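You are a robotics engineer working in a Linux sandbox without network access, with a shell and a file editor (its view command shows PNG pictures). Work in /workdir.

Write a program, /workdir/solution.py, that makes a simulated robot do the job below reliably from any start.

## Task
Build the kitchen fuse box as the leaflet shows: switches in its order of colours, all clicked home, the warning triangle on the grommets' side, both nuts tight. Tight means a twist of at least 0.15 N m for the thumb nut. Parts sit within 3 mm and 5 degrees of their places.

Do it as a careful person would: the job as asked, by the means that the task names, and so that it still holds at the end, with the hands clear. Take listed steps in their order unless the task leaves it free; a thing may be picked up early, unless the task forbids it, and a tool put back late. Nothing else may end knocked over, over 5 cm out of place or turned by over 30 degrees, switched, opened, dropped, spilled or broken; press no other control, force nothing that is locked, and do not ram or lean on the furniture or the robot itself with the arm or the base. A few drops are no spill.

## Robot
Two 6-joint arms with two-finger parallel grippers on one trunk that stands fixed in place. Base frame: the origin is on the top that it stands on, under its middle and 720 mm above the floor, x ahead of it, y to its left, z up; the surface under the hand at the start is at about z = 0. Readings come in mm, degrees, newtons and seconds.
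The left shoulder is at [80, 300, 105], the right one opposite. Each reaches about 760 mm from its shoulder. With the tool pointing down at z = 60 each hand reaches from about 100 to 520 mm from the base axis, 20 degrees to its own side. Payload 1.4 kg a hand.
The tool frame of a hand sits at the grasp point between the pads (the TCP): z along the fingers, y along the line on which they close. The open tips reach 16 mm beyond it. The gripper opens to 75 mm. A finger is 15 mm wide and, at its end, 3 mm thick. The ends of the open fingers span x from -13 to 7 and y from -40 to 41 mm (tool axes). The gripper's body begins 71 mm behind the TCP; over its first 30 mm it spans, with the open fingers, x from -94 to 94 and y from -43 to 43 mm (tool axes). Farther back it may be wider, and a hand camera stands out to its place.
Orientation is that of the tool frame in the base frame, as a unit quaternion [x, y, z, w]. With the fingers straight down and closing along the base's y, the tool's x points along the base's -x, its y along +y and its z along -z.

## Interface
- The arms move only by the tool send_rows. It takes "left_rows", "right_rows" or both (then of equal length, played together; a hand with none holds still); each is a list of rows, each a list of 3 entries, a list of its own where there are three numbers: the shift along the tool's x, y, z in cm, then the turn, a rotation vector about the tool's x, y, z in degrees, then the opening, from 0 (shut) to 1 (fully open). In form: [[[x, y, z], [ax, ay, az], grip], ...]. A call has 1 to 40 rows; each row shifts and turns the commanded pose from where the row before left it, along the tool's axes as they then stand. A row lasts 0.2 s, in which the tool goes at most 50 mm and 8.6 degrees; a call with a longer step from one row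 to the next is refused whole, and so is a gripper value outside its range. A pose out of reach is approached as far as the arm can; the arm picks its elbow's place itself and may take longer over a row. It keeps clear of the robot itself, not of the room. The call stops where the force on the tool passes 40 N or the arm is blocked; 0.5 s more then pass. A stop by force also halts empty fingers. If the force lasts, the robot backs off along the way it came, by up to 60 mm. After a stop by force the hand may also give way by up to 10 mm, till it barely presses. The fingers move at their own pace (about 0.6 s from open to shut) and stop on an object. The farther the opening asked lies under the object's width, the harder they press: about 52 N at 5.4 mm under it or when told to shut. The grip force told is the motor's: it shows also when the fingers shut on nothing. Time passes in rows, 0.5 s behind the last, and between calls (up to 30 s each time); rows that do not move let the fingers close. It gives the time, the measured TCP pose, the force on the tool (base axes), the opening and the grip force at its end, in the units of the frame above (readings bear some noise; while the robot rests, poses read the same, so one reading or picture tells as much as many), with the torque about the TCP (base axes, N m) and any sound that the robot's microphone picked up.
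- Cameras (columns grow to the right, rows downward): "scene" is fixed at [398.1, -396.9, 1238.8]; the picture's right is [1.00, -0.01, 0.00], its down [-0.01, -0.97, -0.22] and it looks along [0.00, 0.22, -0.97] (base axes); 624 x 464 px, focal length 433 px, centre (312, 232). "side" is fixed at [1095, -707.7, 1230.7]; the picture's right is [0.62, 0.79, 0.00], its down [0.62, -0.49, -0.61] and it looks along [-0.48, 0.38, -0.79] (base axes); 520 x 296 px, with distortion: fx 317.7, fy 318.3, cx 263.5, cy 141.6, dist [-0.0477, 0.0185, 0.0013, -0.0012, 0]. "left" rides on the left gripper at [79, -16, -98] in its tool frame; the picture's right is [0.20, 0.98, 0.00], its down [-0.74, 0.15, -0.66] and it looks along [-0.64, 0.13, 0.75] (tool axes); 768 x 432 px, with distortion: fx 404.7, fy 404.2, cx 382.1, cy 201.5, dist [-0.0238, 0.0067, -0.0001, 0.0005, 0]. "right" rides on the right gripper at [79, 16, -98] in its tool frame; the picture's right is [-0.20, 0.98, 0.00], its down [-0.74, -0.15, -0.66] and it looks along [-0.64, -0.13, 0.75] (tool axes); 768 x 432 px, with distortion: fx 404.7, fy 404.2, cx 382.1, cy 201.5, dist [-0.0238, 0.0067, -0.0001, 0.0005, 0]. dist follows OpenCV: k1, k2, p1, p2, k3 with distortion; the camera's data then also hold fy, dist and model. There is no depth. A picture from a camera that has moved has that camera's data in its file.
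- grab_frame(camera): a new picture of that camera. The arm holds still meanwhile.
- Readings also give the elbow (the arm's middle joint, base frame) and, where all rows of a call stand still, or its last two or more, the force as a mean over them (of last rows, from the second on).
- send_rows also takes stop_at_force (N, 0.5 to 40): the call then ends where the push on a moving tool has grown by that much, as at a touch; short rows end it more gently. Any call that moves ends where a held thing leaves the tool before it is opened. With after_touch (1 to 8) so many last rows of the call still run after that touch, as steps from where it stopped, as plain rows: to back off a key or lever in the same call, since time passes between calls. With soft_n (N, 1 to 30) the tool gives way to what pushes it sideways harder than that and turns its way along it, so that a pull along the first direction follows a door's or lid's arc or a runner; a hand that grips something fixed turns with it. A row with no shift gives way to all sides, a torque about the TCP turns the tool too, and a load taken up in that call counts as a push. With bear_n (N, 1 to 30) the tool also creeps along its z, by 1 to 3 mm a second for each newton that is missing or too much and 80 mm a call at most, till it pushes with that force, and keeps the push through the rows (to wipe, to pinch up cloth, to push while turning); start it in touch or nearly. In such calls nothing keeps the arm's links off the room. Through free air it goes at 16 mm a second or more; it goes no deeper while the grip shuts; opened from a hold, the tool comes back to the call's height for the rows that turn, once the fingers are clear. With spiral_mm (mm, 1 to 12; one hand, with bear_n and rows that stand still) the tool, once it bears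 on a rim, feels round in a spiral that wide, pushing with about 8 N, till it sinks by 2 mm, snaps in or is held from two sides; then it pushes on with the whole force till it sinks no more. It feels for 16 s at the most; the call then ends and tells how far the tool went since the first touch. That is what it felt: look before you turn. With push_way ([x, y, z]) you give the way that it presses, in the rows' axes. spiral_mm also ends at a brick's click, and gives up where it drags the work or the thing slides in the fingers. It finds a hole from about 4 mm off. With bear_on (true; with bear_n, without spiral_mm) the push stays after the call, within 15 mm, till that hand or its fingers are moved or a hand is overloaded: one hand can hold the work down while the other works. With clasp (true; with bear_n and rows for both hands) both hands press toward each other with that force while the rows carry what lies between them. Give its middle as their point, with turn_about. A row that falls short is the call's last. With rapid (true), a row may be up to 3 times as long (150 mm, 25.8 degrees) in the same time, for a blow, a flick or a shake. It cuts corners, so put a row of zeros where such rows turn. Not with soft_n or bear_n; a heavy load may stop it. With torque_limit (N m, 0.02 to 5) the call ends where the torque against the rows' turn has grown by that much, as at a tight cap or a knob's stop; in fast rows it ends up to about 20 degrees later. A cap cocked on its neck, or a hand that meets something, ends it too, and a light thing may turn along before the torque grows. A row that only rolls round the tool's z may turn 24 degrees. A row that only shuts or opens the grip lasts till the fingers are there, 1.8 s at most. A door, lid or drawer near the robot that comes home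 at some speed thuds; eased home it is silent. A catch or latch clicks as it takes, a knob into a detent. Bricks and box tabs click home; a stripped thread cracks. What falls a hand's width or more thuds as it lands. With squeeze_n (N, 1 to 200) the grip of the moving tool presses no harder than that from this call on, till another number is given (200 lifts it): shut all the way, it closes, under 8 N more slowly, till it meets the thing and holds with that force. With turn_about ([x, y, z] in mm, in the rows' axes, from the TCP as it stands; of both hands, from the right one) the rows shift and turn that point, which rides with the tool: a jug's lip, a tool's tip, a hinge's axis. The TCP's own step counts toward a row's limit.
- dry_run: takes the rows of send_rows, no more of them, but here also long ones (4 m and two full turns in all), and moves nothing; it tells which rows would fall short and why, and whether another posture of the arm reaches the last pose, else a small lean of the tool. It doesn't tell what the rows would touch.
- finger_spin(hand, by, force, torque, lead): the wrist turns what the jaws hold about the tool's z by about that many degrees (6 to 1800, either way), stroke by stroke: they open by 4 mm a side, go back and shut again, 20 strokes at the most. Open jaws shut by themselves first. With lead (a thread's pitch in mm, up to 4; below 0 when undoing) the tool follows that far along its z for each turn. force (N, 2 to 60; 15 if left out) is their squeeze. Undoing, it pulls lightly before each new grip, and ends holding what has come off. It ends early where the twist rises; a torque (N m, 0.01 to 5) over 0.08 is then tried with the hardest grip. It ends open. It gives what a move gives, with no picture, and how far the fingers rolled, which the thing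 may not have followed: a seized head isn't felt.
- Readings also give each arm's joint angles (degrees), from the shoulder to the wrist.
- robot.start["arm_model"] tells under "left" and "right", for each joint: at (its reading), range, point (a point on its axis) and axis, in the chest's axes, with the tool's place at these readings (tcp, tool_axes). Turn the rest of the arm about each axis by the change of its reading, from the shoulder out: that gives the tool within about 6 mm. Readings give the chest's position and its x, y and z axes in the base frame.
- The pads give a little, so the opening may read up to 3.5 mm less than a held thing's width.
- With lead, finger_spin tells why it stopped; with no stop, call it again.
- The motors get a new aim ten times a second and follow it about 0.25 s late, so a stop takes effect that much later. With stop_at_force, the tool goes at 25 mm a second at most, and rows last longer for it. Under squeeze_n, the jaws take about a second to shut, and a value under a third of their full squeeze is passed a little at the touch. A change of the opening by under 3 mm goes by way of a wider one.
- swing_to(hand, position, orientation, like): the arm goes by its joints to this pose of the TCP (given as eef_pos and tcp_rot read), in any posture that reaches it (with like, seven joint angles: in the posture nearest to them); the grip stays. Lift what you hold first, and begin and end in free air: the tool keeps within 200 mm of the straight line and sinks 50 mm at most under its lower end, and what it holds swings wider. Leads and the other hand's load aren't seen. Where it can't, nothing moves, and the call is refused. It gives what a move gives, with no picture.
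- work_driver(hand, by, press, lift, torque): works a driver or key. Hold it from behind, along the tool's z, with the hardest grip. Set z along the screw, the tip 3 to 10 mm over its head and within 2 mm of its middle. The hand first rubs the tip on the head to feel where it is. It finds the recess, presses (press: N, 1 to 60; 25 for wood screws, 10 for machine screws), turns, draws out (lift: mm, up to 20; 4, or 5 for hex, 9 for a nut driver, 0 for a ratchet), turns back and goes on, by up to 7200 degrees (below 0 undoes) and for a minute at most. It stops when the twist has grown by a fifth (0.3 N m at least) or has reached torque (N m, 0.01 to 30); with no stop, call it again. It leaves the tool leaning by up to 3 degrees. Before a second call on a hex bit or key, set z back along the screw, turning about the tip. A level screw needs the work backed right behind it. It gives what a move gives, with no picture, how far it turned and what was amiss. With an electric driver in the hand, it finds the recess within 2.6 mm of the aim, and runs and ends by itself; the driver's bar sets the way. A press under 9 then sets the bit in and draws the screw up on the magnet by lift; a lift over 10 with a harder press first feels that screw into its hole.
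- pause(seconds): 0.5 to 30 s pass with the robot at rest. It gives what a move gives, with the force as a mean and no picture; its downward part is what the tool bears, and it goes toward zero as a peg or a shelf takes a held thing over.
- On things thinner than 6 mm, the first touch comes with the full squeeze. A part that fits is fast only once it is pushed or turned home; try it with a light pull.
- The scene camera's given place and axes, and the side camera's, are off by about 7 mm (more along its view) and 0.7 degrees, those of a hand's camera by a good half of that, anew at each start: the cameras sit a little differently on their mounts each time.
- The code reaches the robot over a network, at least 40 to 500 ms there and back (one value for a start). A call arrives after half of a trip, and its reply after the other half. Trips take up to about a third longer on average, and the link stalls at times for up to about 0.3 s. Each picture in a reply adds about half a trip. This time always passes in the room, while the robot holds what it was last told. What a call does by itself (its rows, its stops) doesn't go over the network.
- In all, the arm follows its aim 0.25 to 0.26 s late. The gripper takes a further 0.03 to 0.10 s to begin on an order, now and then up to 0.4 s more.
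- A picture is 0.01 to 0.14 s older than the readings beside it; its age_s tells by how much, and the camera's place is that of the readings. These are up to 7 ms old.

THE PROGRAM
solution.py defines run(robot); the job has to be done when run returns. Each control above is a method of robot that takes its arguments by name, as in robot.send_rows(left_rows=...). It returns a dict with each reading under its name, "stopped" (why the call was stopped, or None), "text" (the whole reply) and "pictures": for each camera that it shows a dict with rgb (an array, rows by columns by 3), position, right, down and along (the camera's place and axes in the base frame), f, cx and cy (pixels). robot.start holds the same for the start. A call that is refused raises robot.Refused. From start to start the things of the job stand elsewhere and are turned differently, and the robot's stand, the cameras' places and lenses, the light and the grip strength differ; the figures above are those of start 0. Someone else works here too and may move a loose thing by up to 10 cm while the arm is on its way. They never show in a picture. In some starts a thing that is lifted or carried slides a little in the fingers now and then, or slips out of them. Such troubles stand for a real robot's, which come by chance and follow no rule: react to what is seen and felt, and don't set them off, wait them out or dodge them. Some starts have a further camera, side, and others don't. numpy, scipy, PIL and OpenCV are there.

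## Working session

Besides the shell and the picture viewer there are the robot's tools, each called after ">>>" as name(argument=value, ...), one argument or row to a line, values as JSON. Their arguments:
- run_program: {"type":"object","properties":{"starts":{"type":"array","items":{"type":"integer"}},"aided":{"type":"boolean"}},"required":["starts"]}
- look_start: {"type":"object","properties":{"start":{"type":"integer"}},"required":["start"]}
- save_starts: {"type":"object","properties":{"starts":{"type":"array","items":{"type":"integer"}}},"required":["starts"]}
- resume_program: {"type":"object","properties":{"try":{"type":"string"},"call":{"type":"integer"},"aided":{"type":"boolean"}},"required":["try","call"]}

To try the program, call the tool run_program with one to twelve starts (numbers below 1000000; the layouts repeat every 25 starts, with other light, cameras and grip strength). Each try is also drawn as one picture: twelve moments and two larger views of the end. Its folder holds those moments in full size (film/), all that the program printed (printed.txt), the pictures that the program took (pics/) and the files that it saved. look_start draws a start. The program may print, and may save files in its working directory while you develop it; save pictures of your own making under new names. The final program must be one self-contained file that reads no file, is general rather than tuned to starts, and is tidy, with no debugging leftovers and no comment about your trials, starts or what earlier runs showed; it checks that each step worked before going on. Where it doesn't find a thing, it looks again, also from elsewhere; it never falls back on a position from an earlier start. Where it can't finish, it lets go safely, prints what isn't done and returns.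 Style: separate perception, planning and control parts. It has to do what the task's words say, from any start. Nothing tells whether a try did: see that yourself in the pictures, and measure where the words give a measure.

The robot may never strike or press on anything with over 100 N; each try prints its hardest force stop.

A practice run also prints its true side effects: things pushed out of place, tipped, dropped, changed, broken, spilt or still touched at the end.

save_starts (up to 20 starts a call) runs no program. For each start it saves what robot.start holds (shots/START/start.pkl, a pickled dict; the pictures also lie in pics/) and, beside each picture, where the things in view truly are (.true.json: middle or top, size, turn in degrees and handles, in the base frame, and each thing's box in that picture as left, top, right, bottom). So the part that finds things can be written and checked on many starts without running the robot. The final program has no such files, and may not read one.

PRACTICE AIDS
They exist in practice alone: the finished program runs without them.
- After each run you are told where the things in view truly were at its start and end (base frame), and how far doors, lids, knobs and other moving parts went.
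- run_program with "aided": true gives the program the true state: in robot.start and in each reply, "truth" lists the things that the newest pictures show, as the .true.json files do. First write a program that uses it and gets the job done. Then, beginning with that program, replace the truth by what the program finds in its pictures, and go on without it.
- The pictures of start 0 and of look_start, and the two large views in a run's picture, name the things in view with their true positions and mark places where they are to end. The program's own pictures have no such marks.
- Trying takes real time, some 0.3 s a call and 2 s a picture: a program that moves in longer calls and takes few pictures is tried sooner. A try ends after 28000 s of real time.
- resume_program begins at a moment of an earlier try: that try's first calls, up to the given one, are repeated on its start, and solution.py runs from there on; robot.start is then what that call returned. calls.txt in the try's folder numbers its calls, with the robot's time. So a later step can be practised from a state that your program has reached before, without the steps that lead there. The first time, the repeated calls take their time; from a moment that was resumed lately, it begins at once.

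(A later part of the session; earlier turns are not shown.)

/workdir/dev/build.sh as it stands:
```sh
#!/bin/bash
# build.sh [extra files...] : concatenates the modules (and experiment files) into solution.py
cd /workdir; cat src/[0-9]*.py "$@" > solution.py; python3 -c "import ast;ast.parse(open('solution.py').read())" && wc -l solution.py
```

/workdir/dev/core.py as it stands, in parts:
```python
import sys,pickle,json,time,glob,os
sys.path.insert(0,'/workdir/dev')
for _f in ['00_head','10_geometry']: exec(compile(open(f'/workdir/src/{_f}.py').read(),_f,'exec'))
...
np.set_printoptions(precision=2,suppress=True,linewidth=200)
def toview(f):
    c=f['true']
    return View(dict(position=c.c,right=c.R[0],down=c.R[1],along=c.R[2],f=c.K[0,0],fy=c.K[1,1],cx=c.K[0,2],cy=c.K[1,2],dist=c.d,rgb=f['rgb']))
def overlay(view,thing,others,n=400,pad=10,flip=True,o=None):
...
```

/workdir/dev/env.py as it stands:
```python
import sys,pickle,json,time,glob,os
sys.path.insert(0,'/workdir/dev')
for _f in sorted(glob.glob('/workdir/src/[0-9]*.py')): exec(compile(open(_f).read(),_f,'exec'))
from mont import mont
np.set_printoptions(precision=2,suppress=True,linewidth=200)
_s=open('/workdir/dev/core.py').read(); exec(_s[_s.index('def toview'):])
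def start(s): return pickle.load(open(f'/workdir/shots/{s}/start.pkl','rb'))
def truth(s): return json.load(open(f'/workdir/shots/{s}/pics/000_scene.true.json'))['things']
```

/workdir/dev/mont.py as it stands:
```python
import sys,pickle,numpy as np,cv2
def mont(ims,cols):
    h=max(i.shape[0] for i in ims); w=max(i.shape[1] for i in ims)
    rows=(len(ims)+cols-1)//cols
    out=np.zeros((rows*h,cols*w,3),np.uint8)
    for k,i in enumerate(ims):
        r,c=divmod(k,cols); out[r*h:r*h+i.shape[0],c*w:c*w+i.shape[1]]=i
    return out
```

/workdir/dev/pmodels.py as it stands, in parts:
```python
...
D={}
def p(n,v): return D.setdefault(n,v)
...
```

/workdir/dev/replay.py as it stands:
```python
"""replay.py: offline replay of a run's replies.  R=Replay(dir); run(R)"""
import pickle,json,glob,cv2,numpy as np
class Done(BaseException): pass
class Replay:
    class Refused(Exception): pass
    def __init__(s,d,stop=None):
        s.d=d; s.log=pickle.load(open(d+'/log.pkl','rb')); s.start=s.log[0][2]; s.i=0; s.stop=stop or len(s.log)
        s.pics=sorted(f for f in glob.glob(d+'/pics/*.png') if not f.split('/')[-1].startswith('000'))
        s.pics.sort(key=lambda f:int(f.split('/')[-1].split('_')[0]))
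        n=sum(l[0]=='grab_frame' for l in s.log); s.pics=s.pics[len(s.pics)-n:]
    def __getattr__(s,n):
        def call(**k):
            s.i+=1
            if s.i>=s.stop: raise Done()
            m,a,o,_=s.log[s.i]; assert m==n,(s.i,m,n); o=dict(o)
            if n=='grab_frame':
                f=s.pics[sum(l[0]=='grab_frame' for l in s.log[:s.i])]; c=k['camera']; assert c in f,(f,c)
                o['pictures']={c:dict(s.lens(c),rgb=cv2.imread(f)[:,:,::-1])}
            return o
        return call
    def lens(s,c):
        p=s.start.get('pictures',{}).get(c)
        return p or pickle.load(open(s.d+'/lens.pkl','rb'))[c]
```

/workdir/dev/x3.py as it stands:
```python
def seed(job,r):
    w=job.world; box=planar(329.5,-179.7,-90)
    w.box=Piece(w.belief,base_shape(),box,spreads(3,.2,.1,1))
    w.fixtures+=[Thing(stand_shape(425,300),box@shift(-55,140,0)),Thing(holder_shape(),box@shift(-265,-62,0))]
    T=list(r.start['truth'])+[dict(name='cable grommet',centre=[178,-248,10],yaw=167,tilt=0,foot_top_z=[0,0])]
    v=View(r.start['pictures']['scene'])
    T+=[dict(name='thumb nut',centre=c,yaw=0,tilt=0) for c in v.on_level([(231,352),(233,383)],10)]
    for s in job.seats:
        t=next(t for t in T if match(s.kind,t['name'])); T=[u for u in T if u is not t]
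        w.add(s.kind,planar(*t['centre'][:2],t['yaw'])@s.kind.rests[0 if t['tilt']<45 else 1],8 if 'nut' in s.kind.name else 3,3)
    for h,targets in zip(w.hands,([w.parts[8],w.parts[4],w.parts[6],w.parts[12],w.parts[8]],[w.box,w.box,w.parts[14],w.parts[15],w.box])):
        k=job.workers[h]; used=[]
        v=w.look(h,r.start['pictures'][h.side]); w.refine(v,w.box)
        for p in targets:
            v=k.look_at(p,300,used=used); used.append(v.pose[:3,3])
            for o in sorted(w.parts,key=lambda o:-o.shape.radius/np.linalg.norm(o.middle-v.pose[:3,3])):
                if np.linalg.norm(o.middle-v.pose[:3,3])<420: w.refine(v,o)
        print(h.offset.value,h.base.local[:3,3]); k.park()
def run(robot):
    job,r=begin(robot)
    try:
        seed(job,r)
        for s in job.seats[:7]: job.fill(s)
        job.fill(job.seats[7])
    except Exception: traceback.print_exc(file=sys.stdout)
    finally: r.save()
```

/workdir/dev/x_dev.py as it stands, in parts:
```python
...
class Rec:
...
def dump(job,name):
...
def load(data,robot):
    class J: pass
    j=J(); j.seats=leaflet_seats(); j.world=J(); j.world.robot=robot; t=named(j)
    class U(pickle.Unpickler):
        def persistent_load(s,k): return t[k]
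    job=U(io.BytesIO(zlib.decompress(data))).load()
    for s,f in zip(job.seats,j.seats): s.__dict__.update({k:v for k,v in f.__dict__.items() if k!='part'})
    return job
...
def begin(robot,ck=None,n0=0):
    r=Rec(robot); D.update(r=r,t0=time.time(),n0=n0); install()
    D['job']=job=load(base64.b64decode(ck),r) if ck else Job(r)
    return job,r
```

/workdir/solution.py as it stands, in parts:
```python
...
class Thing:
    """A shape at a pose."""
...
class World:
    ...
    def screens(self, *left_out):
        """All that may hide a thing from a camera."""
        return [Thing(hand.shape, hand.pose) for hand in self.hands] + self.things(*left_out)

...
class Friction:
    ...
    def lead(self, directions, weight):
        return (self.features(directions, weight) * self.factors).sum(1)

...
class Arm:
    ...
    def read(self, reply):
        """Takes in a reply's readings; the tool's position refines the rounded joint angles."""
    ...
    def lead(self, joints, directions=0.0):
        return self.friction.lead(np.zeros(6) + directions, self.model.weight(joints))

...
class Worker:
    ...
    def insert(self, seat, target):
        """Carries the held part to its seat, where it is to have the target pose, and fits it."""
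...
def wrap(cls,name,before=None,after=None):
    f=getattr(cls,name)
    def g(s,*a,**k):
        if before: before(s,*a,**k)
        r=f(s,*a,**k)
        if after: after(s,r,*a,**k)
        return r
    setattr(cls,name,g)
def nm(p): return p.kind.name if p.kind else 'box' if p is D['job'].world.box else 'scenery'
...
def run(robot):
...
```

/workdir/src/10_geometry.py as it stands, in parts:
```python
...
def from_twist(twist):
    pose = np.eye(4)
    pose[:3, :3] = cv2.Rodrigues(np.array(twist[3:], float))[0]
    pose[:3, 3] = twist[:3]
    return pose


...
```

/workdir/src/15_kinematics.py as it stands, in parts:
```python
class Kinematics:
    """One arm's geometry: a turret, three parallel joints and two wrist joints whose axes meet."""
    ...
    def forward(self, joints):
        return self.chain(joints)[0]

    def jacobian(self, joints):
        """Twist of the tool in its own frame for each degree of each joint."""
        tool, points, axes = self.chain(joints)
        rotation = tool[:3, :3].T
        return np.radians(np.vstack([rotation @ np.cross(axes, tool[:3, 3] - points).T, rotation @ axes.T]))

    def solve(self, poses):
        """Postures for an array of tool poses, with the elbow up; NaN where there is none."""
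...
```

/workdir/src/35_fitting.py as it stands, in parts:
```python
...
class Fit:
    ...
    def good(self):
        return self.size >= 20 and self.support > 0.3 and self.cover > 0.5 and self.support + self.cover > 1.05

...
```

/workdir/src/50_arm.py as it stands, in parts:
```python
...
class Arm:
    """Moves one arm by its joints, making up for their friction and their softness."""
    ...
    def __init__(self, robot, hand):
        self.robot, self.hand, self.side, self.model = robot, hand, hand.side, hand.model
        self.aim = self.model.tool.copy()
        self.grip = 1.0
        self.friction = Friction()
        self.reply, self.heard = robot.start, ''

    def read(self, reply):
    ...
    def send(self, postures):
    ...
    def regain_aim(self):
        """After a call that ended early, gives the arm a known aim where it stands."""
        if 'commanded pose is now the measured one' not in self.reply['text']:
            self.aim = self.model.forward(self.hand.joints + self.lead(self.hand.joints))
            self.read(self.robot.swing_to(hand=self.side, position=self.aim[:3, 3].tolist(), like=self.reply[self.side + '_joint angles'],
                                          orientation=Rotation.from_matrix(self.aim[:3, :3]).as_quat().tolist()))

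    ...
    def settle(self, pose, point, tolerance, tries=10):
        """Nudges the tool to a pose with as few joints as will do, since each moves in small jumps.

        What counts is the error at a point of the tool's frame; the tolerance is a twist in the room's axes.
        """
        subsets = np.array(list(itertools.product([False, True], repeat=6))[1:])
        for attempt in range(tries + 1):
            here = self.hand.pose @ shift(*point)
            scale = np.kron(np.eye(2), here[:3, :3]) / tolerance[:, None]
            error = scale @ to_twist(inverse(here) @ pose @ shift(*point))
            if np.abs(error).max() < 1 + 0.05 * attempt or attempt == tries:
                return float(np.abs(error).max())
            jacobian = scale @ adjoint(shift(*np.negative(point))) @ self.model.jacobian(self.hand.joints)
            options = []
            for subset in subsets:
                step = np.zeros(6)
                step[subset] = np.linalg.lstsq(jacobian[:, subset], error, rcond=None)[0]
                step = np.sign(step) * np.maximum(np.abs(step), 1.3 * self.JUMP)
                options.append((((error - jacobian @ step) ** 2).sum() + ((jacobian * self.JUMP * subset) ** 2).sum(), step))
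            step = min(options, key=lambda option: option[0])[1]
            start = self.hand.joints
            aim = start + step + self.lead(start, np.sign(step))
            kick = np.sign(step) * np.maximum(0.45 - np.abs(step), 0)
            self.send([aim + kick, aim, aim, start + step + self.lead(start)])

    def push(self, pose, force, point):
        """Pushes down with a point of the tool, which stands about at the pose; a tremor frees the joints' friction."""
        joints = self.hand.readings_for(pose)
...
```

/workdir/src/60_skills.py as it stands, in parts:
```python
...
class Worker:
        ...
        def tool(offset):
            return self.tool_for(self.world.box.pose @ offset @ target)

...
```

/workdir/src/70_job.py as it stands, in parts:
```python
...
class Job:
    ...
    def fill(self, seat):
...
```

>>> run_program(
  starts=[0],
  aided=true,
)

```text
start 0: the program ran to its end; ended at 209 s after 81 calls; force stops 0; side effects: fb earth is still touched; picture: runs/014_start0/film.png
truly, at the start (base frame, mm): busbar comb middle [97.0, 127.0, 5.0], turned -54.0 degrees; cable grommet middle [178.0, -248.0, 10.0], turned 167.0 degrees; cable grommet middle [187.0, -358.0, 10.0], turned -32.0 degrees; fuse box cover middle [623.0, -469.0, 34.0], turned -174.0 degrees; red main switch middle [589.0, 159.0, 41.0], turned 19.0 degrees; surge protector base middle [449.0, 232.0, 29.0], turned 143.0 degrees; black leakage switch middle [173.0, 314.0, 41.0], turned 157.0 degrees; purple hob breaker middle [355.0, 99.0, 41.0], turned -87.0 degrees; blue oven breaker middle [298.0, -12.0, 41.0], turned -87.0 degrees; yellow socket breaker middle [361.0, 213.0, 41.0], turned -119.0 degrees; orange fridge breaker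 middle [349.0, 48.0, 41.0], turned -86.0 degrees; green light breaker middle [397.0, 149.0, 41.0], turned -86.0 degrees; surge cartridge middle [237.0, 179.0, 12.0], turned 174.0 degrees; blue neutral bar middle [305.0, -387.0, 12.0], turned -61.0 degrees; green earth bar middle [526.0, 287.0, 12.0], turned -115.0 degrees; clear window middle [388.0, -568.0, 9.0], turned -18.0 degrees
truly, at the end (base frame, mm): busbar comb middle [97.0, 127.0, 5.0], turned -54.0 degrees; cable grommet middle [178.0, -248.0, 10.0], turned 167.0 degrees; cable grommet middle [187.0, -358.0, 10.0], turned -32.0 degrees; fuse box cover middle [623.0, -469.0, 34.0], turned -174.0 degrees; red main switch middle [589.0, 159.0, 41.0], turned 19.0 degrees; surge protector base middle [449.0, 232.0, 29.0], turned 143.0 degrees; black leakage switch middle [173.0, 314.0, 41.0], turned 157.0 degrees; purple hob breaker middle [355.0, 99.0, 41.0], turned -87.0 degrees; blue oven breaker middle [298.0, -12.0, 41.0], turned -87.0 degrees; yellow socket breaker middle [361.0, 213.0, 41.0], turned -119.0 degrees; orange fridge breaker middle [349.0, 48.0, 41.0], turned -86.0 degrees; green light breaker middle [397.0, 149.0, 41.0], turned -86.0 degrees; surge cartridge middle [237.0, 179.0, 12.0], turned 174.0 degrees; blue neutral bar middle [394.0, -155.0, 28.0], turned -90.0 degrees; green earth bar middle [395.0, -233.0, 36.0], turned -90.0 degrees; clear window middle [388.0, -568.0, 9.0], turned -18.0 degrees
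et down at [140. -80.   0.] [0. 0. 1.]
    [59 t=157] fit box edges 0.62 of 424, colours 0.94 [ 3.52 -0.91  3.25 -0.04 -0.52 -0.18]  
    [59 t=157] fit green earth bar edges 0.56 of 207, colours 0.76 [ 0.34 -0.3  -0.19 -0.07  1.05 -0.41]  est-true [-1.  -0.9  1.1] yaw 0.4 tilt 1
    settled 1.12 [62 t=162] off  F [0.4, -0.7, -1.0] w 12.8 
    push 3 [64 t=167] off  F [-0.1, 0.1, 3.3] w 12.8 
  [68 t=175] take green earth bar [139. -76.  11.] right slant 0 width 14 at [-1.  0. 24.]
    [70 t=181] fit box edges 0.65 of 195, colours 0.93 [-2.58 -1.46 -0.16 -0.27  0.44  0.08]  
    [70 t=181] fit green earth bar edges 0.49 of 263, colours 0.72 [ 1.   -2.09 -0.25  0.16  0.09  0.62]  est-true [-0.3 -0.5 -0.9] yaw 0.2 tilt 0
    [72 t=187] fit box edges 0.54 of 144, colours 0.95 [-3.43  0.26  0.07  0.03  0.54  0.15]  
    [72 t=187] fit green earth bar edges 0.55 of 281, colours 0.76 [ 1.13 -0.24 -0.28  0.04 -0.07 -0.46]  est-true [-0.1  0.5 -1. ] yaw -0.2 tilt 0
    settled 0.60 [73 t=189] off  F [0.3, 0.5, -0.7] w 26.6 
    settled 0.96 [74 t=192] off  F [-0.9, 0.7, -0.2] w 26.6 
  [75 t=193] width 12.9
  [75 t=193] insert
    straight [76 t=195] off [-162.44 -250.45   -7.8    -0.39   -0.38  179.62] F [0.4, 1.1, -0.9] w 12.9 
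    [79 t=206] fit box edges 0.53 of 434, colours 0.94 [ 1.68  0.28 -0.78 -0.02 -0.21  0.02]  
    [79 t=206] fit green earth bar edges 0.40 of 199, colours 0.67 [ 1.42 -0.18 -0.16  0.04 -0.77  0.27]  est-true [-0.5 -1.8 -1.6] yaw 0.4 tilt 0
    straight [80 t=209] off [-0.97  1.1   8.98 -0.11 -0.21  0.39] F [0.5, 0.4, 0.8] w 12.9 
    [81 t=209] fit box edges 0.51 of 390, colours 0.93 [-0.13  0.37  0.24  0.11  0.03  0.05]  
    [81 t=209] fit green earth bar edges 0.36 of 199, colours 0.69 [-0.08 -0.07 -0.   -0.19  0.17  0.02] BAD est-true [-0.9 -1.5 -1.5] yaw 0.4 tilt 0
Traceback (most recent call last):
  File "solution.py", line 2103, in run
    for s in job.seats[:7]: job.fill(s)
                            ~~~~~~~~^^^
  File "solution.py", line 2052, in g
    r=f(s,*a,**k)
  File "solution.py", line 2004, in fill
    return worker.insert(seat, move.target)
           ~~~~~~~~~~~~~^^^^^^^^^^^^^^^^^^^
  File "solution.py", line 2052, in g
    r=f(s,*a,**k)
  File "solution.py", line 1957, in insert
    self.watch()
    ~~~~~~~~~~^^
  File "solution.py", line 1918, in watch
    raise Trouble(f'the {self.load.kind.name} is not in the fingers as it should be')
<run_path>.Trouble: the green earth bar is not in the fingers as it should be
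```

```bash
cd /workdir; cut -c1-170 runs/014_start0/printed.txt | grep -n "" | sed -n '1,200p' | grep -v "breaker edges 0.[5-9]" | head -120
```

```text
1:    [2 t=7] fit box edges 0.69 of 475, colours 0.95 [-2.46 15.94  7.81 -0.48 -1.74  3.61]  
4:    [2 t=7] fit busbar comb edges 0.51 of 105, colours 0.84 [-0.61 -0.03 -0.57  0.    0.4  -0.01]  est-true [ 0.   0.4 -0.2] yaw 0.5 tilt 90
5:    [4 t=12] fit yellow breaker edges 0.45 of 150, colours 0.91 [ 1.78  1.41 -0.39  0.18  0.34 -0.2 ]  est-true [-0.2 -1.2 -1.3] yaw -0.3 tilt 0
6:    [4 t=12] fit red main switch edges 0.57 of 401, colours 0.85 [-0.73 -0.32 -1.77  0.21 -0.05  0.43]  est-true [-0.4 -0.6 -1.3] yaw 0.4 tilt 0
7:    [4 t=12] fit surge protector base edges 0.67 of 219, colours 0.88 [-0.54  1.3  -0.07  0.01  0.   -0.18]  est-true [-0.3 -1.  -0.5] yaw -0.2 tilt 0
8:    [4 t=12] fit green earth bar edges 0.61 of 125, colours 0.74 [ 0.37 -0.62 -0.11  0.14  0.05  0.23]  est-true [-0.6 -0.1 -0.9] yaw 0.2 tilt 0
9:    [6 t=21] fit black leakage switch edges 0.75 of 288, colours 0.93 [ 2.14 -4.69 -1.2  -0.42 -1.13 -0.18]  est-true [ 0.7  0.9 -1.3] yaw -0.2 tilt 0
13:    [6 t=21] fit surge cartridge edges 0.73 of 122, colours 0.95 [ 0.73 -0.17 -0.3   0.    0.1  -0.13]  est-true [-0.8  0.2 -0. ] yaw -0.1 tilt 0
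14:    [8 t=27] fit box edges 0.68 of 286, colours 0.96 [ 5.04 -0.99  4.81 -0.04 -0.61  0.12]  
15:    [8 t=27] fit busbar comb edges 0.66 of 284, colours 0.94 [-0.09  0.44 -1.35 -0.04 -0.3   0.  ]  est-true [-0.   0.6 -0.1] yaw 0.0 tilt 90
17:    [8 t=27] fit surge cartridge edges 0.86 of 135, colours 0.93 [-0.19  0.76 -0.01 -0.04  0.02 -0.12]  est-true [-0.6  0.1 -0.1] yaw -0.2 tilt 0
18:    [10 t=33] fit box edges 0.63 of 700, colours 0.97 [-1.27  2.59  0.47  0.19  0.05  0.23]  
22:    [10 t=33] fit busbar comb edges 0.51 of 194, colours 0.95 [-0.22  0.24 -0.15  0.02 -0.02 -0.04]  est-true [ 0.7  1.1 -0.1] yaw 0.1 tilt 90
25:    [10 t=33] fit surge cartridge edges 0.46 of 50, colours 0.87 [ 0.12 -0.18  0.13 -0.07  0.    0.21]  est-true [-0.7  0.5 -0.1] yaw -0.2 tilt 0
26:[-0.31 -0.04 -0.49  0.39 -0.9  -4.19] [-2.3  -2.   -1.48]
27:    [11 t=38] fit box edges 0.78 of 231, colours 0.95 [  5.8  -12.04   8.1   -2.94   1.15   3.3 ]  
28:    [13 t=46] fit box edges 0.71 of 638, colours 0.97 [-3.65  9.9   0.88  1.18 -0.3  -1.22]  
30:    [13 t=46] fit cable grommet edges 0.62 of 30, colours 0.90 [ 1.09  0.01 -0.03 -0.02  0.   -0.01]  est-true [-0.8  0.1  0.1] yaw 0.0 tilt 0
31:    [13 t=46] fit cable grommet edges 0.60 of 102, colours 0.88 [-1.82 -0.31  0.99 -0.1  -0.09 -0.02]  est-true [-1.1  0.6  0.2] yaw 0.0 tilt 0
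32:    [15 t=50] fit box edges 0.68 of 534, colours 0.97 [-1.91  0.45 -0.4   0.02 -0.03 -0.02]  
34:    [15 t=50] fit orange breaker edges 0.33 of 49, colours 0.95 [ 0.19  0.17 -0.45  0.   -0.11 -0.04]  est-true [ 0.5 -0.9 -1.4] yaw -0.4 tilt 0
35:    [15 t=50] fit blue neutral bar edges 0.39 of 209, colours 0.70 [ 1.3  -0.49  0.02 -0.01 -0.01 -0.03]  est-true [ 0.1 -1.3 -0.8] yaw -0.0 tilt 0
36:    [15 t=50] fit cable grommet edges 0.46 of 126, colours 0.77 [ 0.49  0.27 -0.35  0.07 -0.08  0.1 ]  est-true [-0.9  0.8  0.1] yaw 0.1 tilt 0
37:    [17 t=55] fit fuse box cover edges 0.46 of 458, colours 0.95 [-0.25 -0.89 -2.38 -0.05 -0.06 -0.49]  est-true [-0.2  0.4 -0.3] yaw -0.5 tilt 0
38:    [19 t=61] fit box edges 0.65 of 385, colours 0.92 [ 3.65 -0.19 -2.66 -0.58 -0.22 -0.28]  
39:    [19 t=61] fit blue neutral bar edges 0.42 of 169, colours 0.69 [-1.53  0.82 -0.33  0.02  0.26  0.08]  est-true [ 0.3 -0.3 -0.7] yaw 0.1 tilt 0
40:    [19 t=61] fit cable grommet edges 0.55 of 127, colours 0.79 [ 0.53 -0.06  0.19 -0.02  0.09  0.02]  est-true [-0.   0.8  0.2] yaw 0.1 tilt 0
41:    [19 t=61] fit thumb nut edges 0.11 of 86, colours 0.51 [-2.96 13.14  0.03  0.01 -0.   -0.01] BAD 
42:    [19 t=61] fit thumb nut edges 0.51 of 86, colours 0.67 [ 3.08  8.05  0.19  0.   -0.01 -0.3 ]  
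43:    [19 t=61] fit cable grommet edges 0.07 of 114, colours 0.88 [-0.39  0.06 -0.16  0.01  0.02 -0.17] BAD est-true [ 0.3 -0.2  0.1] yaw 0.1 tilt 0
44:    [21 t=68] fit box edges 0.71 of 602, colours 0.92 [-2.22 -3.72 -0.71 -0.49  0.32  0.11]  
45:    [21 t=68] fit cable grommet edges 0.66 of 110, colours 0.86 [ 0.26 -1.15  0.47  0.03 -0.1  -0.26]  est-true [0.3 0.2 0.3] yaw -0.0 tilt 0
46:[-0.02 -0.41 -0.77 -2.17 -0.3   2.62] [-13.14  -1.88  -2.66]
47:[22 t=77] === seat 0 blue neutral bar wall 60 robot 49
48:  [22 t=77] take blue neutral bar [ 305. -387.   11.] right slant 0 width 14 at [-1.  0. 24.]
49:    [24 t=80] fit blue neutral bar edges 0.43 of 281, colours 0.66 [ 0.84 -0.25 -0.19  0.08 -0.05 -0.07]  est-true [ 0.4 -0.8 -0.8] yaw 0.1 tilt 0
50:    [26 t=84] fit blue neutral bar edges 0.51 of 281, colours 0.75 [ 0.78 -0.05 -0.97 -0.35 -0.07 -0.35]  est-true [ 0.9 -1.3 -1. ] yaw -0.3 tilt 0
51:    settled 0.81 [26 t=84] off  F [-0.7, 0.6, -0.2] w 26.7 
52:    settled 0.95 [28 t=88] off  F [-0.3, 0.3, 0.2] w 26.7 
53:  [29 t=90] width 13.3
54:  [29 t=90] insert
55:    straight [30 t=92] off [233.56 -88.31  -6.46  -0.04  -0.14  28.59] F [-1.1, -0.5, -0.9] w 13.3 
56:    [32 t=98] fit box edges 0.49 of 347, colours 0.90 [-0.1  -0.36 -0.74 -0.01 -0.2  -0.08]  
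57:    [32 t=98] fit blue neutral bar edges 0.44 of 200, colours 0.69 [ 1.16 -0.16 -0.95 -0.21 -1.16  0.15]  est-true [-0.2  0.3 -0.9] yaw 0.2 tilt 1
58:    straight [33 t=100] off [-0.52 -0.6  10.98 -0.13 -0.2   0.09] F [0.3, -1.0, -0.5] w 13.3 
59:    [34 t=100] fit box edges 0.49 of 332, colours 0.90 [-0.04  0.28 -0.07  0.11 -0.1   0.03]  
60:    [34 t=100] fit blue neutral bar edges 0.43 of 200, colours 0.69 [ 0.03 -0.09 -0.21 -0.13  0.17  0.02]  est-true [-0.2  0.1 -1.3] yaw 0.1 tilt 1
61:    settled 0.99 [36 t=104] off [ 0.05 -0.5  10.68 -0.27 -0.17 -0.08] F [1.0, -1.0, -0.7] w 13.3 
62:    [37] send_rows {} None snap ["right joints allow a turn about the tool's z of: [10.0, -230.0]", 'heard: snap']
63:    straight [37 t=107] off [-0.13 -0.13  0.57 -0.13 -0.13  0.13] F [1.4, 1.8, -3.2] w 13.3 snap
64:    [42 t=114] fit box edges 0.61 of 393, colours 0.96 [ 0.5  -0.73 -0.25 -0.05 -0.13  0.03]  
65:    [42 t=114] fit blue neutral bar edges 0.69 of 241, colours 0.72 [ 0.54 -0.58  0.82 -1.21  0.06 -0.3 ]  est-true [-0.8 -0.7 -0.8] yaw -0.1 tilt 0
66:  [42 t=114] SEATED blue neutral bar [ 0.46 -0.6   1.28 -1.29 -0.16 -0.14] [-24.54  63.4   16.28]
67:[42 t=114] === seat 1 green earth bar wall 94 robot 80
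68:  [43 t=121] take green earth bar [526. 287.  11.] left slant 11 width 14 at [ 3.27 -0.   23.59]
69:    [45 t=128] fit green earth bar edges 0.79 of 281, colours 0.79 [-0.67 -2.13 -1.62 -0.63  0.02 -0.15]  est-true [-0.3  0.8 -0.9] yaw -0.1 tilt 0
70:    [47 t=131] fit green earth bar edges 0.64 of 281, colours 0.81 [-1.41 -1.03 -1.22 -0.33  0.22  0.03]  est-true [-0.2  2.1 -0.9] yaw -0.1 tilt 0
71:    settled 2.68 [50 t=136] off  F [-4.2, 0.3, -2.1] w 26.4 
72:    settled 4.22 [55 t=145] off  F [-3.1, 0.6, -0.7] w 26.4 
73:  [56 t=146] width 12.8
74:  [56 t=146] set down at [140. -80.   0.] [0. 0. 1.]
75:    [59 t=157] fit box edges 0.62 of 424, colours 0.94 [ 3.52 -0.91  3.25 -0.04 -0.52 -0.18]  
76:    [59 t=157] fit green earth bar edges 0.56 of 207, colours 0.76 [ 0.34 -0.3  -0.19 -0.07  1.05 -0.41]  est-true [-1.  -0.9  1.1] yaw 0.4 tilt 1
77:    settled 1.12 [62 t=162] off  F [0.4, -0.7, -1.0] w 12.8 
78:    push 3 [64 t=167] off  F [-0.1, 0.1, 3.3] w 12.8 
79:  [68 t=175] take green earth bar [139. -76.  11.] right slant 0 width 14 at [-1.  0. 24.]
80:    [70 t=181] fit box edges 0.65 of 195, colours 0.93 [-2.58 -1.46 -0.16 -0.27  0.44  0.08]  
81:    [70 t=181] fit green earth bar edges 0.49 of 263, colours 0.72 [ 1.   -2.09 -0.25  0.16  0.09  0.62]  est-true [-0.3 -0.5 -0.9] yaw 0.2 tilt 0
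82:    [72 t=187] fit box edges 0.54 of 144, colours 0.95 [-3.43  0.26  0.07  0.03  0.54  0.15]  
83:    [72 t=187] fit green earth bar edges 0.55 of 281, colours 0.76 [ 1.13 -0.24 -0.28  0.04 -0.07 -0.46]  est-true [-0.1  0.5 -1. ] yaw -0.2 tilt 0
84:    settled 0.60 [73 t=189] off  F [0.3, 0.5, -0.7] w 26.6 
85:    settled 0.96 [74 t=192] off  F [-0.9, 0.7, -0.2] w 26.6 
86:  [75 t=193] width 12.9
87:  [75 t=193] insert
88:    straight [76 t=195] off [-162.44 -250.45   -7.8    -0.39   -0.38  179.62] F [0.4, 1.1, -0.9] w 12.9 
89:    [79 t=206] fit box edges 0.53 of 434, colours 0.94 [ 1.68  0.28 -0.78 -0.02 -0.21  0.02]  
90:    [79 t=206] fit green earth bar edges 0.40 of 199, colours 0.67 [ 1.42 -0.18 -0.16  0.04 -0.77  0.27]  est-true [-0.5 -1.8 -1.6] yaw 0.4 tilt 0
91:    straight [80 t=209] off [-0.97  1.1   8.98 -0.11 -0.21  0.39] F [0.5, 0.4, 0.8] w 12.9 
92:    [81 t=209] fit box edges 0.51 of 390, colours 0.93 [-0.13  0.37  0.24  0.11  0.03  0.05]  
93:    [81 t=209] fit green earth bar edges 0.36 of 199, colours 0.69 [-0.08 -0.07 -0.   -0.19  0.17  0.02] BAD est-true [-0.9 -1.5 -1.5] yaw 0.4 tilt 0
94:Traceback (most recent call last):
95:  File "solution.py", line 2103, in run
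96:    for s in job.seats[:7]: job.fill(s)
97:                            ~~~~~~~~^^^
98:  File "solution.py", line 2052, in g
99:    r=f(s,*a,**k)
100:  File "solution.py", line 2004, in fill
101:    return worker.insert(seat, move.target)
102:           ~~~~~~~~~~~~~^^^^^^^^^^^^^^^^^^^
103:  File "solution.py", line 2052, in g
104:    r=f(s,*a,**k)
105:  File "solution.py", line 1957, in insert
106:    self.watch()
107:    ~~~~~~~~~~^^
108:  File "solution.py", line 1918, in watch
109:    raise Trouble(f'the {self.load.kind.name} is not in the fingers as it should be')
110:<run_path>.Trouble: the green earth bar is not in the fingers as it should be
```

```bash
cd /workdir; cat > /tmp/r.py <<'E'
import sys,os; sys.path.insert(0,'/workdir/dev'); os.chdir('/tmp')
from replay import *
exec(open('/workdir/runs/014_start0/solution.py').read())
_s=open('/workdir/dev/core.py').read(); exec(_s[_s.index('def toview'):]); from mont import mont
ims=[]
def aft(s,r,v,p,*a):
    if 'bar' in nm(p) and D['r'].n in(24,34,42,47,72,81): ims.append(overlay(v,Thing(p.shape,p.pose),s.screens(p),n=450))
wrap(World,'refine',after=aft)
def snd(s,r,ps):
    if 46<=D['r'].n<=55: print('SEND',D['r'].n,'aim-q',np.array(ps[-2])-s.hand.joints,'moved',s.hand.joints-D.get('q',0),'q',s.hand.joints.round(),'lead+',s.lead(s.hand.joints,1),'lead-',s.lead(s.hand.joints,-1))
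    D['q']=s.hand.joints
wrap(Arm,'send',after=snd)
R=Replay('/workdir/runs/014_start0')
try: run(R)
except Done: pass
cv2.imwrite('/workdir/view/a.png',mont(ims,3))
E
python3 /tmp/r.py | grep SEND
```

```text
SEND 46 aim-q [-0.25  0.75  0.62  0.06  0.78 -0.66] moved [  3.04  14.6  -12.41   5.1   13.18 -13.1 ] q [  2.  47.  54.  74. 102.  69.] lead+ [0.3  1.17 1.15 0.86 1.21 1.44] lead- [-1.17 -1.81 -0.71 -1.38 -1.47 -0.86]
SEND 48 aim-q [-1.7  -0.5   1.78 -0.49 -0.31  1.4 ] moved [ 0.01  0.07 -0.11  0.11  0.1   0.5 ] q [  2.  47.  54.  75. 102.  70.] lead+ [0.12 0.96 1.17 0.63 1.06 1.45] lead- [-1.19 -1.82 -0.56 -1.4  -1.49 -0.79]
SEND 49 aim-q [-1.62 -0.44  1.66 -0.38 -0.23  0.33] moved [-0.04  0.   -0.01 -0.01  0.01  0.  ] q [  2.  47.  54.  75. 102.  70.] lead+ [0.12 0.96 1.17 0.63 1.06 1.45] lead- [-1.19 -1.82 -0.56 -1.4  -1.49 -0.79]
SEND 50 aim-q [-1.58 -0.41  1.65 -0.42 -0.19  0.33] moved [-0.04 -0.02  0.01  0.03 -0.02 -0.  ] q [  2.  47.  54.  75. 102.  70.] lead+ [0.12 0.96 1.17 0.63 1.06 1.45] lead- [-1.19 -1.82 -0.56 -1.4  -1.49 -0.79]
SEND 51 aim-q [-1.65  0.87  2.31 -1.99 -1.54 -0.68] moved [-0.63  0.38  4.89 -5.7  -0.29 -1.  ] q [  1.  47.  59.  69. 101.  69.] lead+ [0.12 0.96 1.17 0.63 1.06 1.45] lead- [-1.19 -1.82 -0.56 -1.4  -1.49 -0.79]
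SEND 52 aim-q [-1.66 -0.43  2.35 -2.02 -0.31  0.35] moved [-0.1 -0.   0.   0.   0.1 -0. ] q [  1.  47.  59.  69. 101.  69.] lead+ [0.11 0.96 1.4  0.61 1.06 1.45] lead- [-1.34 -1.82 -0.54 -1.58 -1.49 -0.76]
SEND 53 aim-q [-1.7  -0.43  2.36 -2.03 -0.22  0.35] moved [ 0.08 -0.01 -0.01 -0.01  0.01  0.  ] q [  1.  47.  59.  69. 101.  69.] lead+ [0.11 0.96 1.4  0.61 1.06 1.45] lead- [-1.34 -1.82 -0.54 -1.58 -1.49 -0.76]
SEND 54 aim-q [-1.7  -0.44  2.36 -2.03 -0.21  0.25] moved [ 0.01  0.01  0.01  0.   -0.    0.1 ] q [  1.  47.  59.  69. 101.  69.] lead+ [0.11 0.96 1.4  0.61 1.06 1.45] lead- [-1.34 -1.82 -0.54 -1.58 -1.49 -0.76]
SEND 55 aim-q [-1.71 -0.43  2.35 -2.   -0.21  0.35] moved [0. 0. 0. 0. 0. 0.] q [  1.  47.  59.  69. 101.  69.] lead+ [0.11 0.96 1.4  0.61 1.06 1.45] lead- [-1.34 -1.82 -0.54 -1.58 -1.49 -0.76]
```

View /workdir/view/a.png

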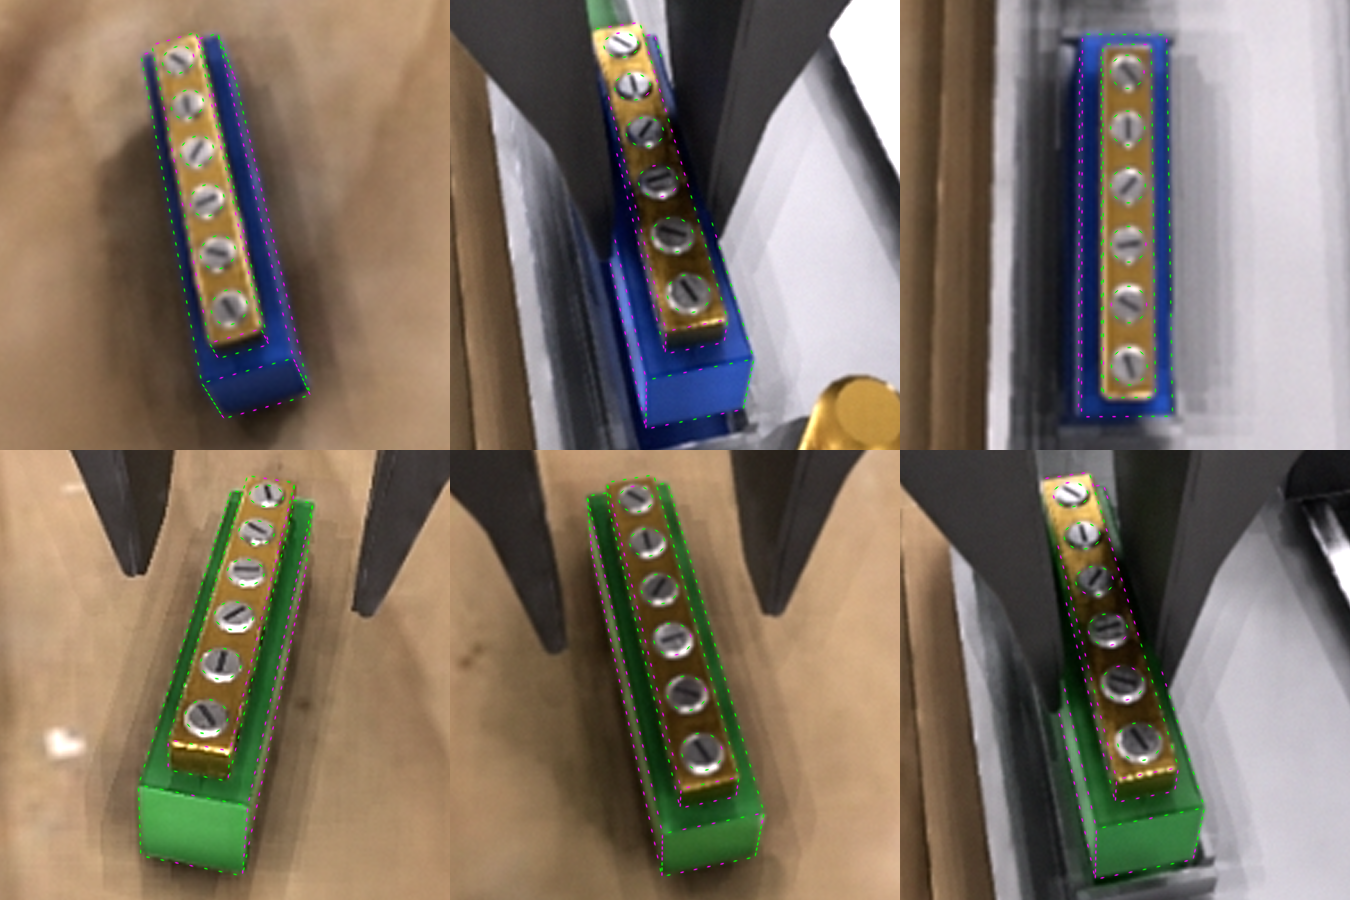

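```bash
cd /workdir; cat > /tmp/aim.py <<'E'
exec(open('/workdir/dev/env.py').read())
L=pickle.load(open(sys.argv[1]+'/log.pkl','rb')); st=L[0][2]
for side in ('left','right'):
    m=Kinematics(st,side); aim=m.tool.copy()
    for n,k,o,i in L[1:]:
        rows=k.get(side+'_rows')
        if not rows: continue
        for mv,rot,_ in rows: aim=aim@from_twist(np.r_[np.array(mv)*10,np.radians(rot)])
        q=np.array(o[side+'_joint angles'])[m.USED]; T=m.forward(q); J=np.degrees(m.jacobian(q))
        F=np.r_[T[:3,:3].T@o[side+'_contact_force']/1000,T[:3,:3].T@o[side+'_moment']]
        imp=-np.degrees(J.T@F/Arm.STIFFNESS)
        a=m.solve(aim)-q
        print(side[0],i,q.round(),'mine',a.round(1),'mine-implied',(a-imp).round(1))
E
python3 /tmp/aim.py runs/014_start0 | awk 'NR%1==0' | cut -c1-150
```

```text
l 1 [ 62.  -9. 100.  68. 102. -60.] mine [ 0.1 -0.4 -0.2  0.4  0.1 -0.2] mine-implied [ 0.1 -0.4 -0.1  0.7 -0.1 -0.1]
l 3 [  32.   16.   84.   52.  124. -100.] mine [-0.1 -0.1 -0.1  0.4 -0.1 -0.3] mine-implied [-0.3 -0.1  0.2  1.8  0.   0.6]
l 5 [ -0. -44. 128.  84.  95.  22.] mine [-0.9 -1.   0.5  0.  -0.5  0.5] mine-implied [-0.9 -1.1  0.3  0.7 -0.2  0.4]
l 7 [ 80. -38. 129.  78.  92. 103.] mine [-0.3  0.6 -0.1 -0.6  0.4  1.1] mine-implied [-0.3  0.7  0.2  0.6  0.8  0.8]
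l 9 [45. -5. 94. 67. 77. 93.] mine [-1.2 -0.7  0.3 -0.1  0.   0.4] mine-implied [-1.1 -0.7  0.1 -1.7 -0.4  0.6]
l 11 [ 56. -20.  92.  73.  90.  -0.] mine [-0.8 -0.5  0.4 -0.8 -0.1  0.8] mine-implied [-0.8 -0.5  0.4 -0.7  0.2  0.5]
l 44 [-1. 32. 66. 69. 88. 82.] mine [-1.2 -0.6  1.4 -0.7 -0.2 -0. ] mine-implied [-1.4 -0.4  2.1  4.5  0.7 -1. ]
l 46 [  2.  47.  54.  74. 102.  69.] mine [-1.  -0.7  1.6 -1.1 -0.6  0.5] mine-implied [-0.9 -0.6  1.6 -0.6 -0.4  0.4]
l 48 [  2.  47.  54.  74. 102.  70.] mine [-1.1 -0.5  0.9 -0.5 -0.3  0.3] mine-implied [-1.5 -0.1  1.7  4.6  1.2 -0.8]
l 49 [  2.  47.  54.  74. 102.  70.] mine [-1.  -0.4  0.8 -0.4 -0.2  0.3] mine-implied [-0.9  0.5  1.9  5.4 -0.4 -0.6]
l 50 [  2.  47.  54.  74. 102.  70.] mine [-0.9 -0.4  0.8 -0.4 -0.2  0.3] mine-implied [-0.9  0.4  1.9  5.4  0.2 -0.7]
l 51 [  1.  48.  59.  69. 101.  69.] mine [-1.  -0.6  1.4 -0.9 -0.3  0.4] mine-implied [-1.4 -0.2  2.   2.8  1.  -0.5]
l 52 [  1.  48.  59.  69. 101.  69.] mine [-0.9 -0.5  1.4 -0.9 -0.3  0.3] mine-implied [-0.8 -0.3  1.8  2.1 -0.5 -0.3]
l 53 [  1.  48.  59.  69. 101.  69.] mine [-1.  -0.5  1.4 -0.9 -0.2  0.3] mine-implied [-1.4 -0.2  1.9  2.5  0.9 -0.4]
l 54 [  1.  48.  59.  69. 101.  69.] mine [-1.  -0.5  1.4 -0.9 -0.2  0.2] mine-implied [-1.4 -0.3  2.   3.2  0.8 -0.4]
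l 55 [  1.  48.  59.  69. 101.  69.] mine [-1.  -0.5  1.4 -0.9 -0.2  0.3] mine-implied [-1.1 -0.1  2.1  3.5  0.1 -0.7]
l 56 [  1.  48.  59.  69. 101.  69.] mine [-1.  -0.5  1.4 -0.9 -0.2  0.4] mine-implied [-1.  -0.6  1.6  2.1 -0.1 -0.3]
l 57 [  1.  48.  56.  72. 101.  69.] mine [-0.8 -0.5  1.5 -1.  -0.2  0.3] mine-implied [-0.8 -0.2  2.2  4.4  0.1 -0.5]
l 58 [78. 24. 94. 50. 88. -8.] mine [-0.9 -0.2 -0.6  0.1  0.3  0.5] mine-implied [-0.9  0.1 -0.3  1.3  0.4  0.3]
l 60 [78. 25. 92. 52. 88. -8.] mine [-0.8  0.2 -0.9 -0.  -0.2  0.5] mine-implied [-0.8  0.7 -0.2  2.6  0.   0.5]
l 61 [78. 25. 92. 52. 88. -7.] mine [-0.8 -0.1 -0.5 -0.4 -0.   0.4] mine-implied [-1.   0.1 -0.4  0.2  0.9  0.3]
l 62 [78. 25. 92. 52. 88. -8.] mine [-0.7 -0.4 -0.2 -0.4 -0.1  0.6] mine-implied [-0.8 -0.2 -0.2 -1.4  0.1  0.4]
l 63 [78. 26. 93. 50. 88. -8.] mine [-0.8  0.5 -0.4 -0.6 -0.1  0.7] mine-implied [-1.1  0.1 -0.6  0.2  0.7  0.3]
l 64 [78. 26. 93. 50. 88. -8.] mine [-0.7  1.3 -0.  -0.4 -0.   0.7] mine-implied [-0.7  0.4 -0.6 -0.2 -0.3  0.8]
l 65 [78. 26. 93. 50. 88. -8.] mine [-0.7 -0.3  0.4 -0.4 -0.1  0.4] mine-implied [-0.6 -0.8 -0.6 -4.8 -0.5  0.2]
l 66 [78. 26. 94. 50. 88. -8.] mine [-0.7 -0.3  0.2 -0.4 -0.1  0.4] mine-implied [-0.9 -0.7 -0.6 -3.7  0.9 -0. ]
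l 67 [78. 24. 92. 55. 88. -8.] mine [-0.7 -0.6 -1.1 -0.  -0.1  0.6] mine-implied [-0.6 -0.1 -0.5  1.1 -0.5  0.8]
l 68 [ 55. -20.  92.  72.  90.  -0.] mine [-0.9 -0.4  0.5 -0.4 -0.1  0.5] mine-implied [-1.1 -0.3  0.4 -1.8  0.8  0.1]
r 12 [ 67. -41. 134.  71. 128. -90.] mine [-0.3 -0.3  0.1  0.3 -0.1 -0.7] mine-implied [-0.4 -0.4 -0.   0.1  0.8 -0.5]
r 14 [  66.    2.  114.   78.  130. -105.] mine [ 0.  -0.2 -0.   0.3  0.1  0.4] mine-implied [ 0.  -0.1  0.2  1.2 -0.6  0.4]
r 16 [  0.  41.  47.  72. 127. -98.] mine [-0.1  0.6 -1.5  0.9 -0.2 -0. ] mine-implied [-0.9  1.2 -0.8  5.  -0.3  1. ]
r 18 [-64. -27. 126.  80.  79. -66.] mine [ 0.1 -0.1 -0.4 -0.1 -0.2 -0. ] mine-implied [ 0.1 -0.1 -0.5 -0.3 -0.2  0.1]
r 20 [  -8.  -14.  114.   79.   64. -107.] mine [-0.  -0.2 -0.2 -0.2  0.1 -0.1] mine-implied [-0.1 -0.3 -0.3 -0.6  0.3 -0.2]
r 22 [-55. -20.  92.  72.  89.  -0.] mine [ 0.1  0.1 -0.  -0.1  0.5  0. ] mine-implied [ 0.2  0.1 -0.   0.1 -0.1  0.2]
r 23 [-30.  -5. 115.  68.  80.  29.] mine [ 0.2  0.2 -0.6 -0.3  0.3 -0.1] mine-implied [ 0.2  0.3 -0.4  0.9  0.5 -0.3]
r 25 [-24.  10. 112.  62.  90.  35.] mine [ 0.1 -0.  -0.3  0.   0.  -0.4] mine-implied [ 0.1  0.  -0.1  1.1 -0.3 -0.3]
r 27 [-24.  12. 116.  56.  91.  35.] mine [ 0.2 -0.  -0.3 -0.2 -0.  -0. ] mine-implied [ 0.2  0.1 -0.   1.3 -0.  -0.2]
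r 28 [-24.  12. 116.  56.  90.  35.] mine [ 0.   0.  -0.3 -0.1 -0.  -0.1] mine-implied [ 0.1  0.  -0.2  0.7 -0.2 -0.1]
r 29 [-24.  12. 116.  56.  90.  35.] mine [ 0.1  0.  -0.3 -0.2 -0.  -0.1] mine-implied [ 0.1 -0.1 -0.3  0.3 -0.1 -0.3]
r 30 [-24.  11. 114.  58.  90.  35.] mine [-0.  -0.2 -0.5  0.4  0.  -0.1] mine-implied [-0.2  0.1 -0.2  1.3  1.  -0.3]
r 31 [ 17.  22.  95.  67.  90. 104.] mine [ 0.1 -0.1 -0.5 -0.   0.2 -0.2] mine-implied [-0.1  0.2 -0.2  0.9  0.9 -0.2]
r 33 [ 16.  22.  97.  64.  89. 104.] mine [-0.1 -0.   0.  -0.4 -0.1 -0.2] mine-implied [-0.4  0.1  0.2 -0.2  1.  -0.2]
r 35 [ 16.  22.  97.  64.  90. 105.] mine [ 0.1  0.  -0.3 -0.  -0.2 -0.1] mine-implied [ 0.   0.1 -0.1  0.9  0.4 -0.3]
r 36 [ 17.  22.  97.  64.  90. 104.] mine [-0.   0.  -0.3 -0.1 -0.   0. ] mine-implied [-0.4  0.2 -0.3 -0.8  1.4  0.1]
r 37 [ 17.  22.  98.  62.  90. 104.] mine [-0.  -0.1  0.1 -0.4 -0.  -0. ] mine-implied [ 0.3  0.8  0.5 -1.2 -0.3  0.2]
r 38 [ 17.  22.  98.  62.  90. 104.] mine [ 0.   0.  -0.2 -0.1 -0.  -0.1] mine-implied [ 0.2  0.9  0.  -0.8  0.7  0.3]
r 39 [ 17.  22.  98.  62.  90. 104.] mine [ 0.   0.  -0.2 -0.2  0.1 -0.1] mine-implied [-0.1  0.1 -0.3 -0.5  0.6 -0. ]
r 40 [ 17.  22.  95.  66.  90. 104.] mine [ 0.1 -0.4 -0.   0.1  0.  -0.1] mine-implied [-0.  -0.6 -0.4 -1.7  0.1 -0. ]
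r 41 [ 4. 24. 83. 79. 67. 81.] mine [-0.3 -0.  -0.1  0.3  0.2 -0.2] mine-implied [-0.3 -0.2 -0.1  0.8  0.1 -0.3]
r 43 [-55. -20.  92.  72.  90.   0.] mine [-0.1  0.2 -0.5  0.1  0.1 -0.1] mine-implied [-0.   0.2 -0.4  1.3  0.2 -0.3]
r 69 [ 26.  12. 116.  78.  54.  24.] mine [ 0.   0.  -0.5  0.3  0.  -0.4] mine-implied [ 0.1  0.1 -0.2  0.8  1.1 -0.7]
r 71 [ 71.   6. 116.  62.  90. -22.] mine [ 0.2 -0.2 -0.1 -0.1  0.2 -0.7] mine-implied [ 0.3 -0.3 -0.4 -1.2 -0.3 -0.4]
r 73 [ 71.   6. 116.  61.  90. -22.] mine [-0.1 -0.3 -0.3 -0.1  0.1  0.1] mine-implied [-0.1 -0.2 -0.3 -0.8  0.1 -0.1]
r 74 [ 71.   8. 120.  55.  90. -22.] mine [-0.1 -0.2 -0.3  0.3 -0.2 -0.4] mine-implied [ 0.1 -0.2 -0.4 -0.3 -1.2 -0. ]
r 75 [ 71.   8. 120.  55.  90. -22.] mine [-0.  -0.2 -0.3  0.3 -0.2 -0.4] mine-implied [ 0.1 -0.2 -0.4 -0.4 -0.4 -0.3]
r 76 [ 71.   8. 118.  57.  90. -22.] mine [-0.  -0.8 -0.1  0.3 -0.  -0.2] mine-implied [ 0.  -0.7 -0.3 -1.7 -0.3 -0.4]
r 77 [ 4. 18. 97. 69. 91. 90.] mine [-0.3  0.7  1.  -2.2 -0.4  0.5] mine-implied [-0.1  0.2  0.5 -2.7 -1.5  0.4]
r 78 [ 4. 18. 99. 66. 91. 90.] mine [-0.2 -0.2 -0.1 -0.1 -0.4  0.6] mine-implied [-0.1 -0.4 -0.4 -1.1 -0.9  0.7]
r 80 [  4.  19. 100.  64.  90.  91.] mine [-0.2 -0.5  0.2 -0.1 -0.1 -0.1] mine-implied [-0.2 -0.6 -0.  -0.4 -0.9  0.2]
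```

```bash
cd /workdir; python3 - <<'E'
p='/workdir/src/50_arm.py'; s=open(p).read()
s=s.replace('''        subsets = np.array(list(itertools.product([False, True], repeat=6))[1:])
''','''        subsets, stuck = np.array(list(itertools.product([False, True], repeat=6))[1:]), np.zeros(6)
''')
s=s.replace('''            aim = start + step + self.lead(start, np.sign(step))
''','''            aim = start + step + self.lead(start, np.sign(step)) + np.where(stuck * step > 0, stuck, 0)
''')
s=s.replace('''            self.send([aim + kick, aim, aim, start + step + self.lead(start)])
''','''            self.send([aim + kick, aim, aim, start + step + self.lead(start)])
            stayed = (self.hand.joints - start) * step < 0.3 * step ** 2
            stuck = np.where(step == 0, stuck, np.clip(stuck + 0.2 * np.sign(step), -0.8, 0.8) * stayed)
''')
s=s.replace('''        self.aim = self.model.tool.copy()
''','').replace('''        self.reply, self.heard = robot.start, ''
''','''        self.reply, self.heard, self.aim = robot.start, '', None
        self.regain_aim()
''').replace('"""After a call that ended early, gives the arm a known aim where it stands."""','"""Gives the arm a known aim where it stands: at the start, and after a call that ended early."""')
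open(p,'w').write(s)
p='/workdir/src/35_fitting.py'; s=open(p).read()
s=s.replace("return self.size >= 20 and self.support > 0.3 and self.cover > 0.5 and self.support + self.cover > 1.05","return self.size >= 20 and self.support > 0.27 and self.cover > 0.5 and self.support + self.cover > 0.93")
open(p,'w').write(s)
p='/workdir/dev/x3.py'; s=open(p).read()
s=s.replace('''        seed(job,r)
        for s in job.seats[:7]: job.fill(s)
        job.fill(job.seats[7])''','''        if not CK: D['quiet']=1; seed(job,r); D['quiet']=0
        for s in job.seats[:END]:
            if not s.part: job.fill(s)
        dump(job,f"ck_{END}_{r.n+N0}.bin")''').replace("begin(robot)","begin(robot,CK,N0)")
open(p,'w').write(s)
E
cat > dev/mk.sh <<'E'
#!/bin/bash
# mk.sh xfile END [checkpoint.bin]
cd /workdir
if [ -n "$3" ]; then N0=$(basename $3 .bin | awk -F_ '{print $NF}'); echo "CK='$(base64 -w0 $3)'; N0=$N0; END=$2" > /tmp/ck.py; echo "resume at call $N0"; else echo "CK=None; N0=0; END=$2" > /tmp/ck.py; fi
dev/build.sh dev/x_dev.py /tmp/ck.py $1
E
chmod +x dev/mk.sh; dev/mk.sh dev/x3.py 18; ls -la runs/014_start0
```

```text
2110 solution.py
total 5688
drwxr-xr-x  4 agent agent    4096 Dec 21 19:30 .
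drwxr-xr-x 14 agent agent    4096 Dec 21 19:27 ..
-rw-r--r--  1 agent agent    1680 Jan  1  1970 calls.txt
-rw-r--r--  1 agent agent  203233 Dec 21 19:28 ck_0_22.bin
-rw-r--r--  1 agent agent  203384 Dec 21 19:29 ck_1_42.bin
drwxr-xr-x  2 agent agent    4096 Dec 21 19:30 film
-rw-r--r--  1 agent agent 1579977 Jan  1  1970 film.png
-rw-r--r--  1 agent agent 3686576 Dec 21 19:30 log.pkl
drwxr-xr-x  2 agent agent    4096 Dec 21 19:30 pics
-rw-r--r--  1 agent agent   11042 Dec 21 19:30 printed.txt
-rw-r--r--  1 agent agent  107026 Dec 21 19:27 solution.py
```

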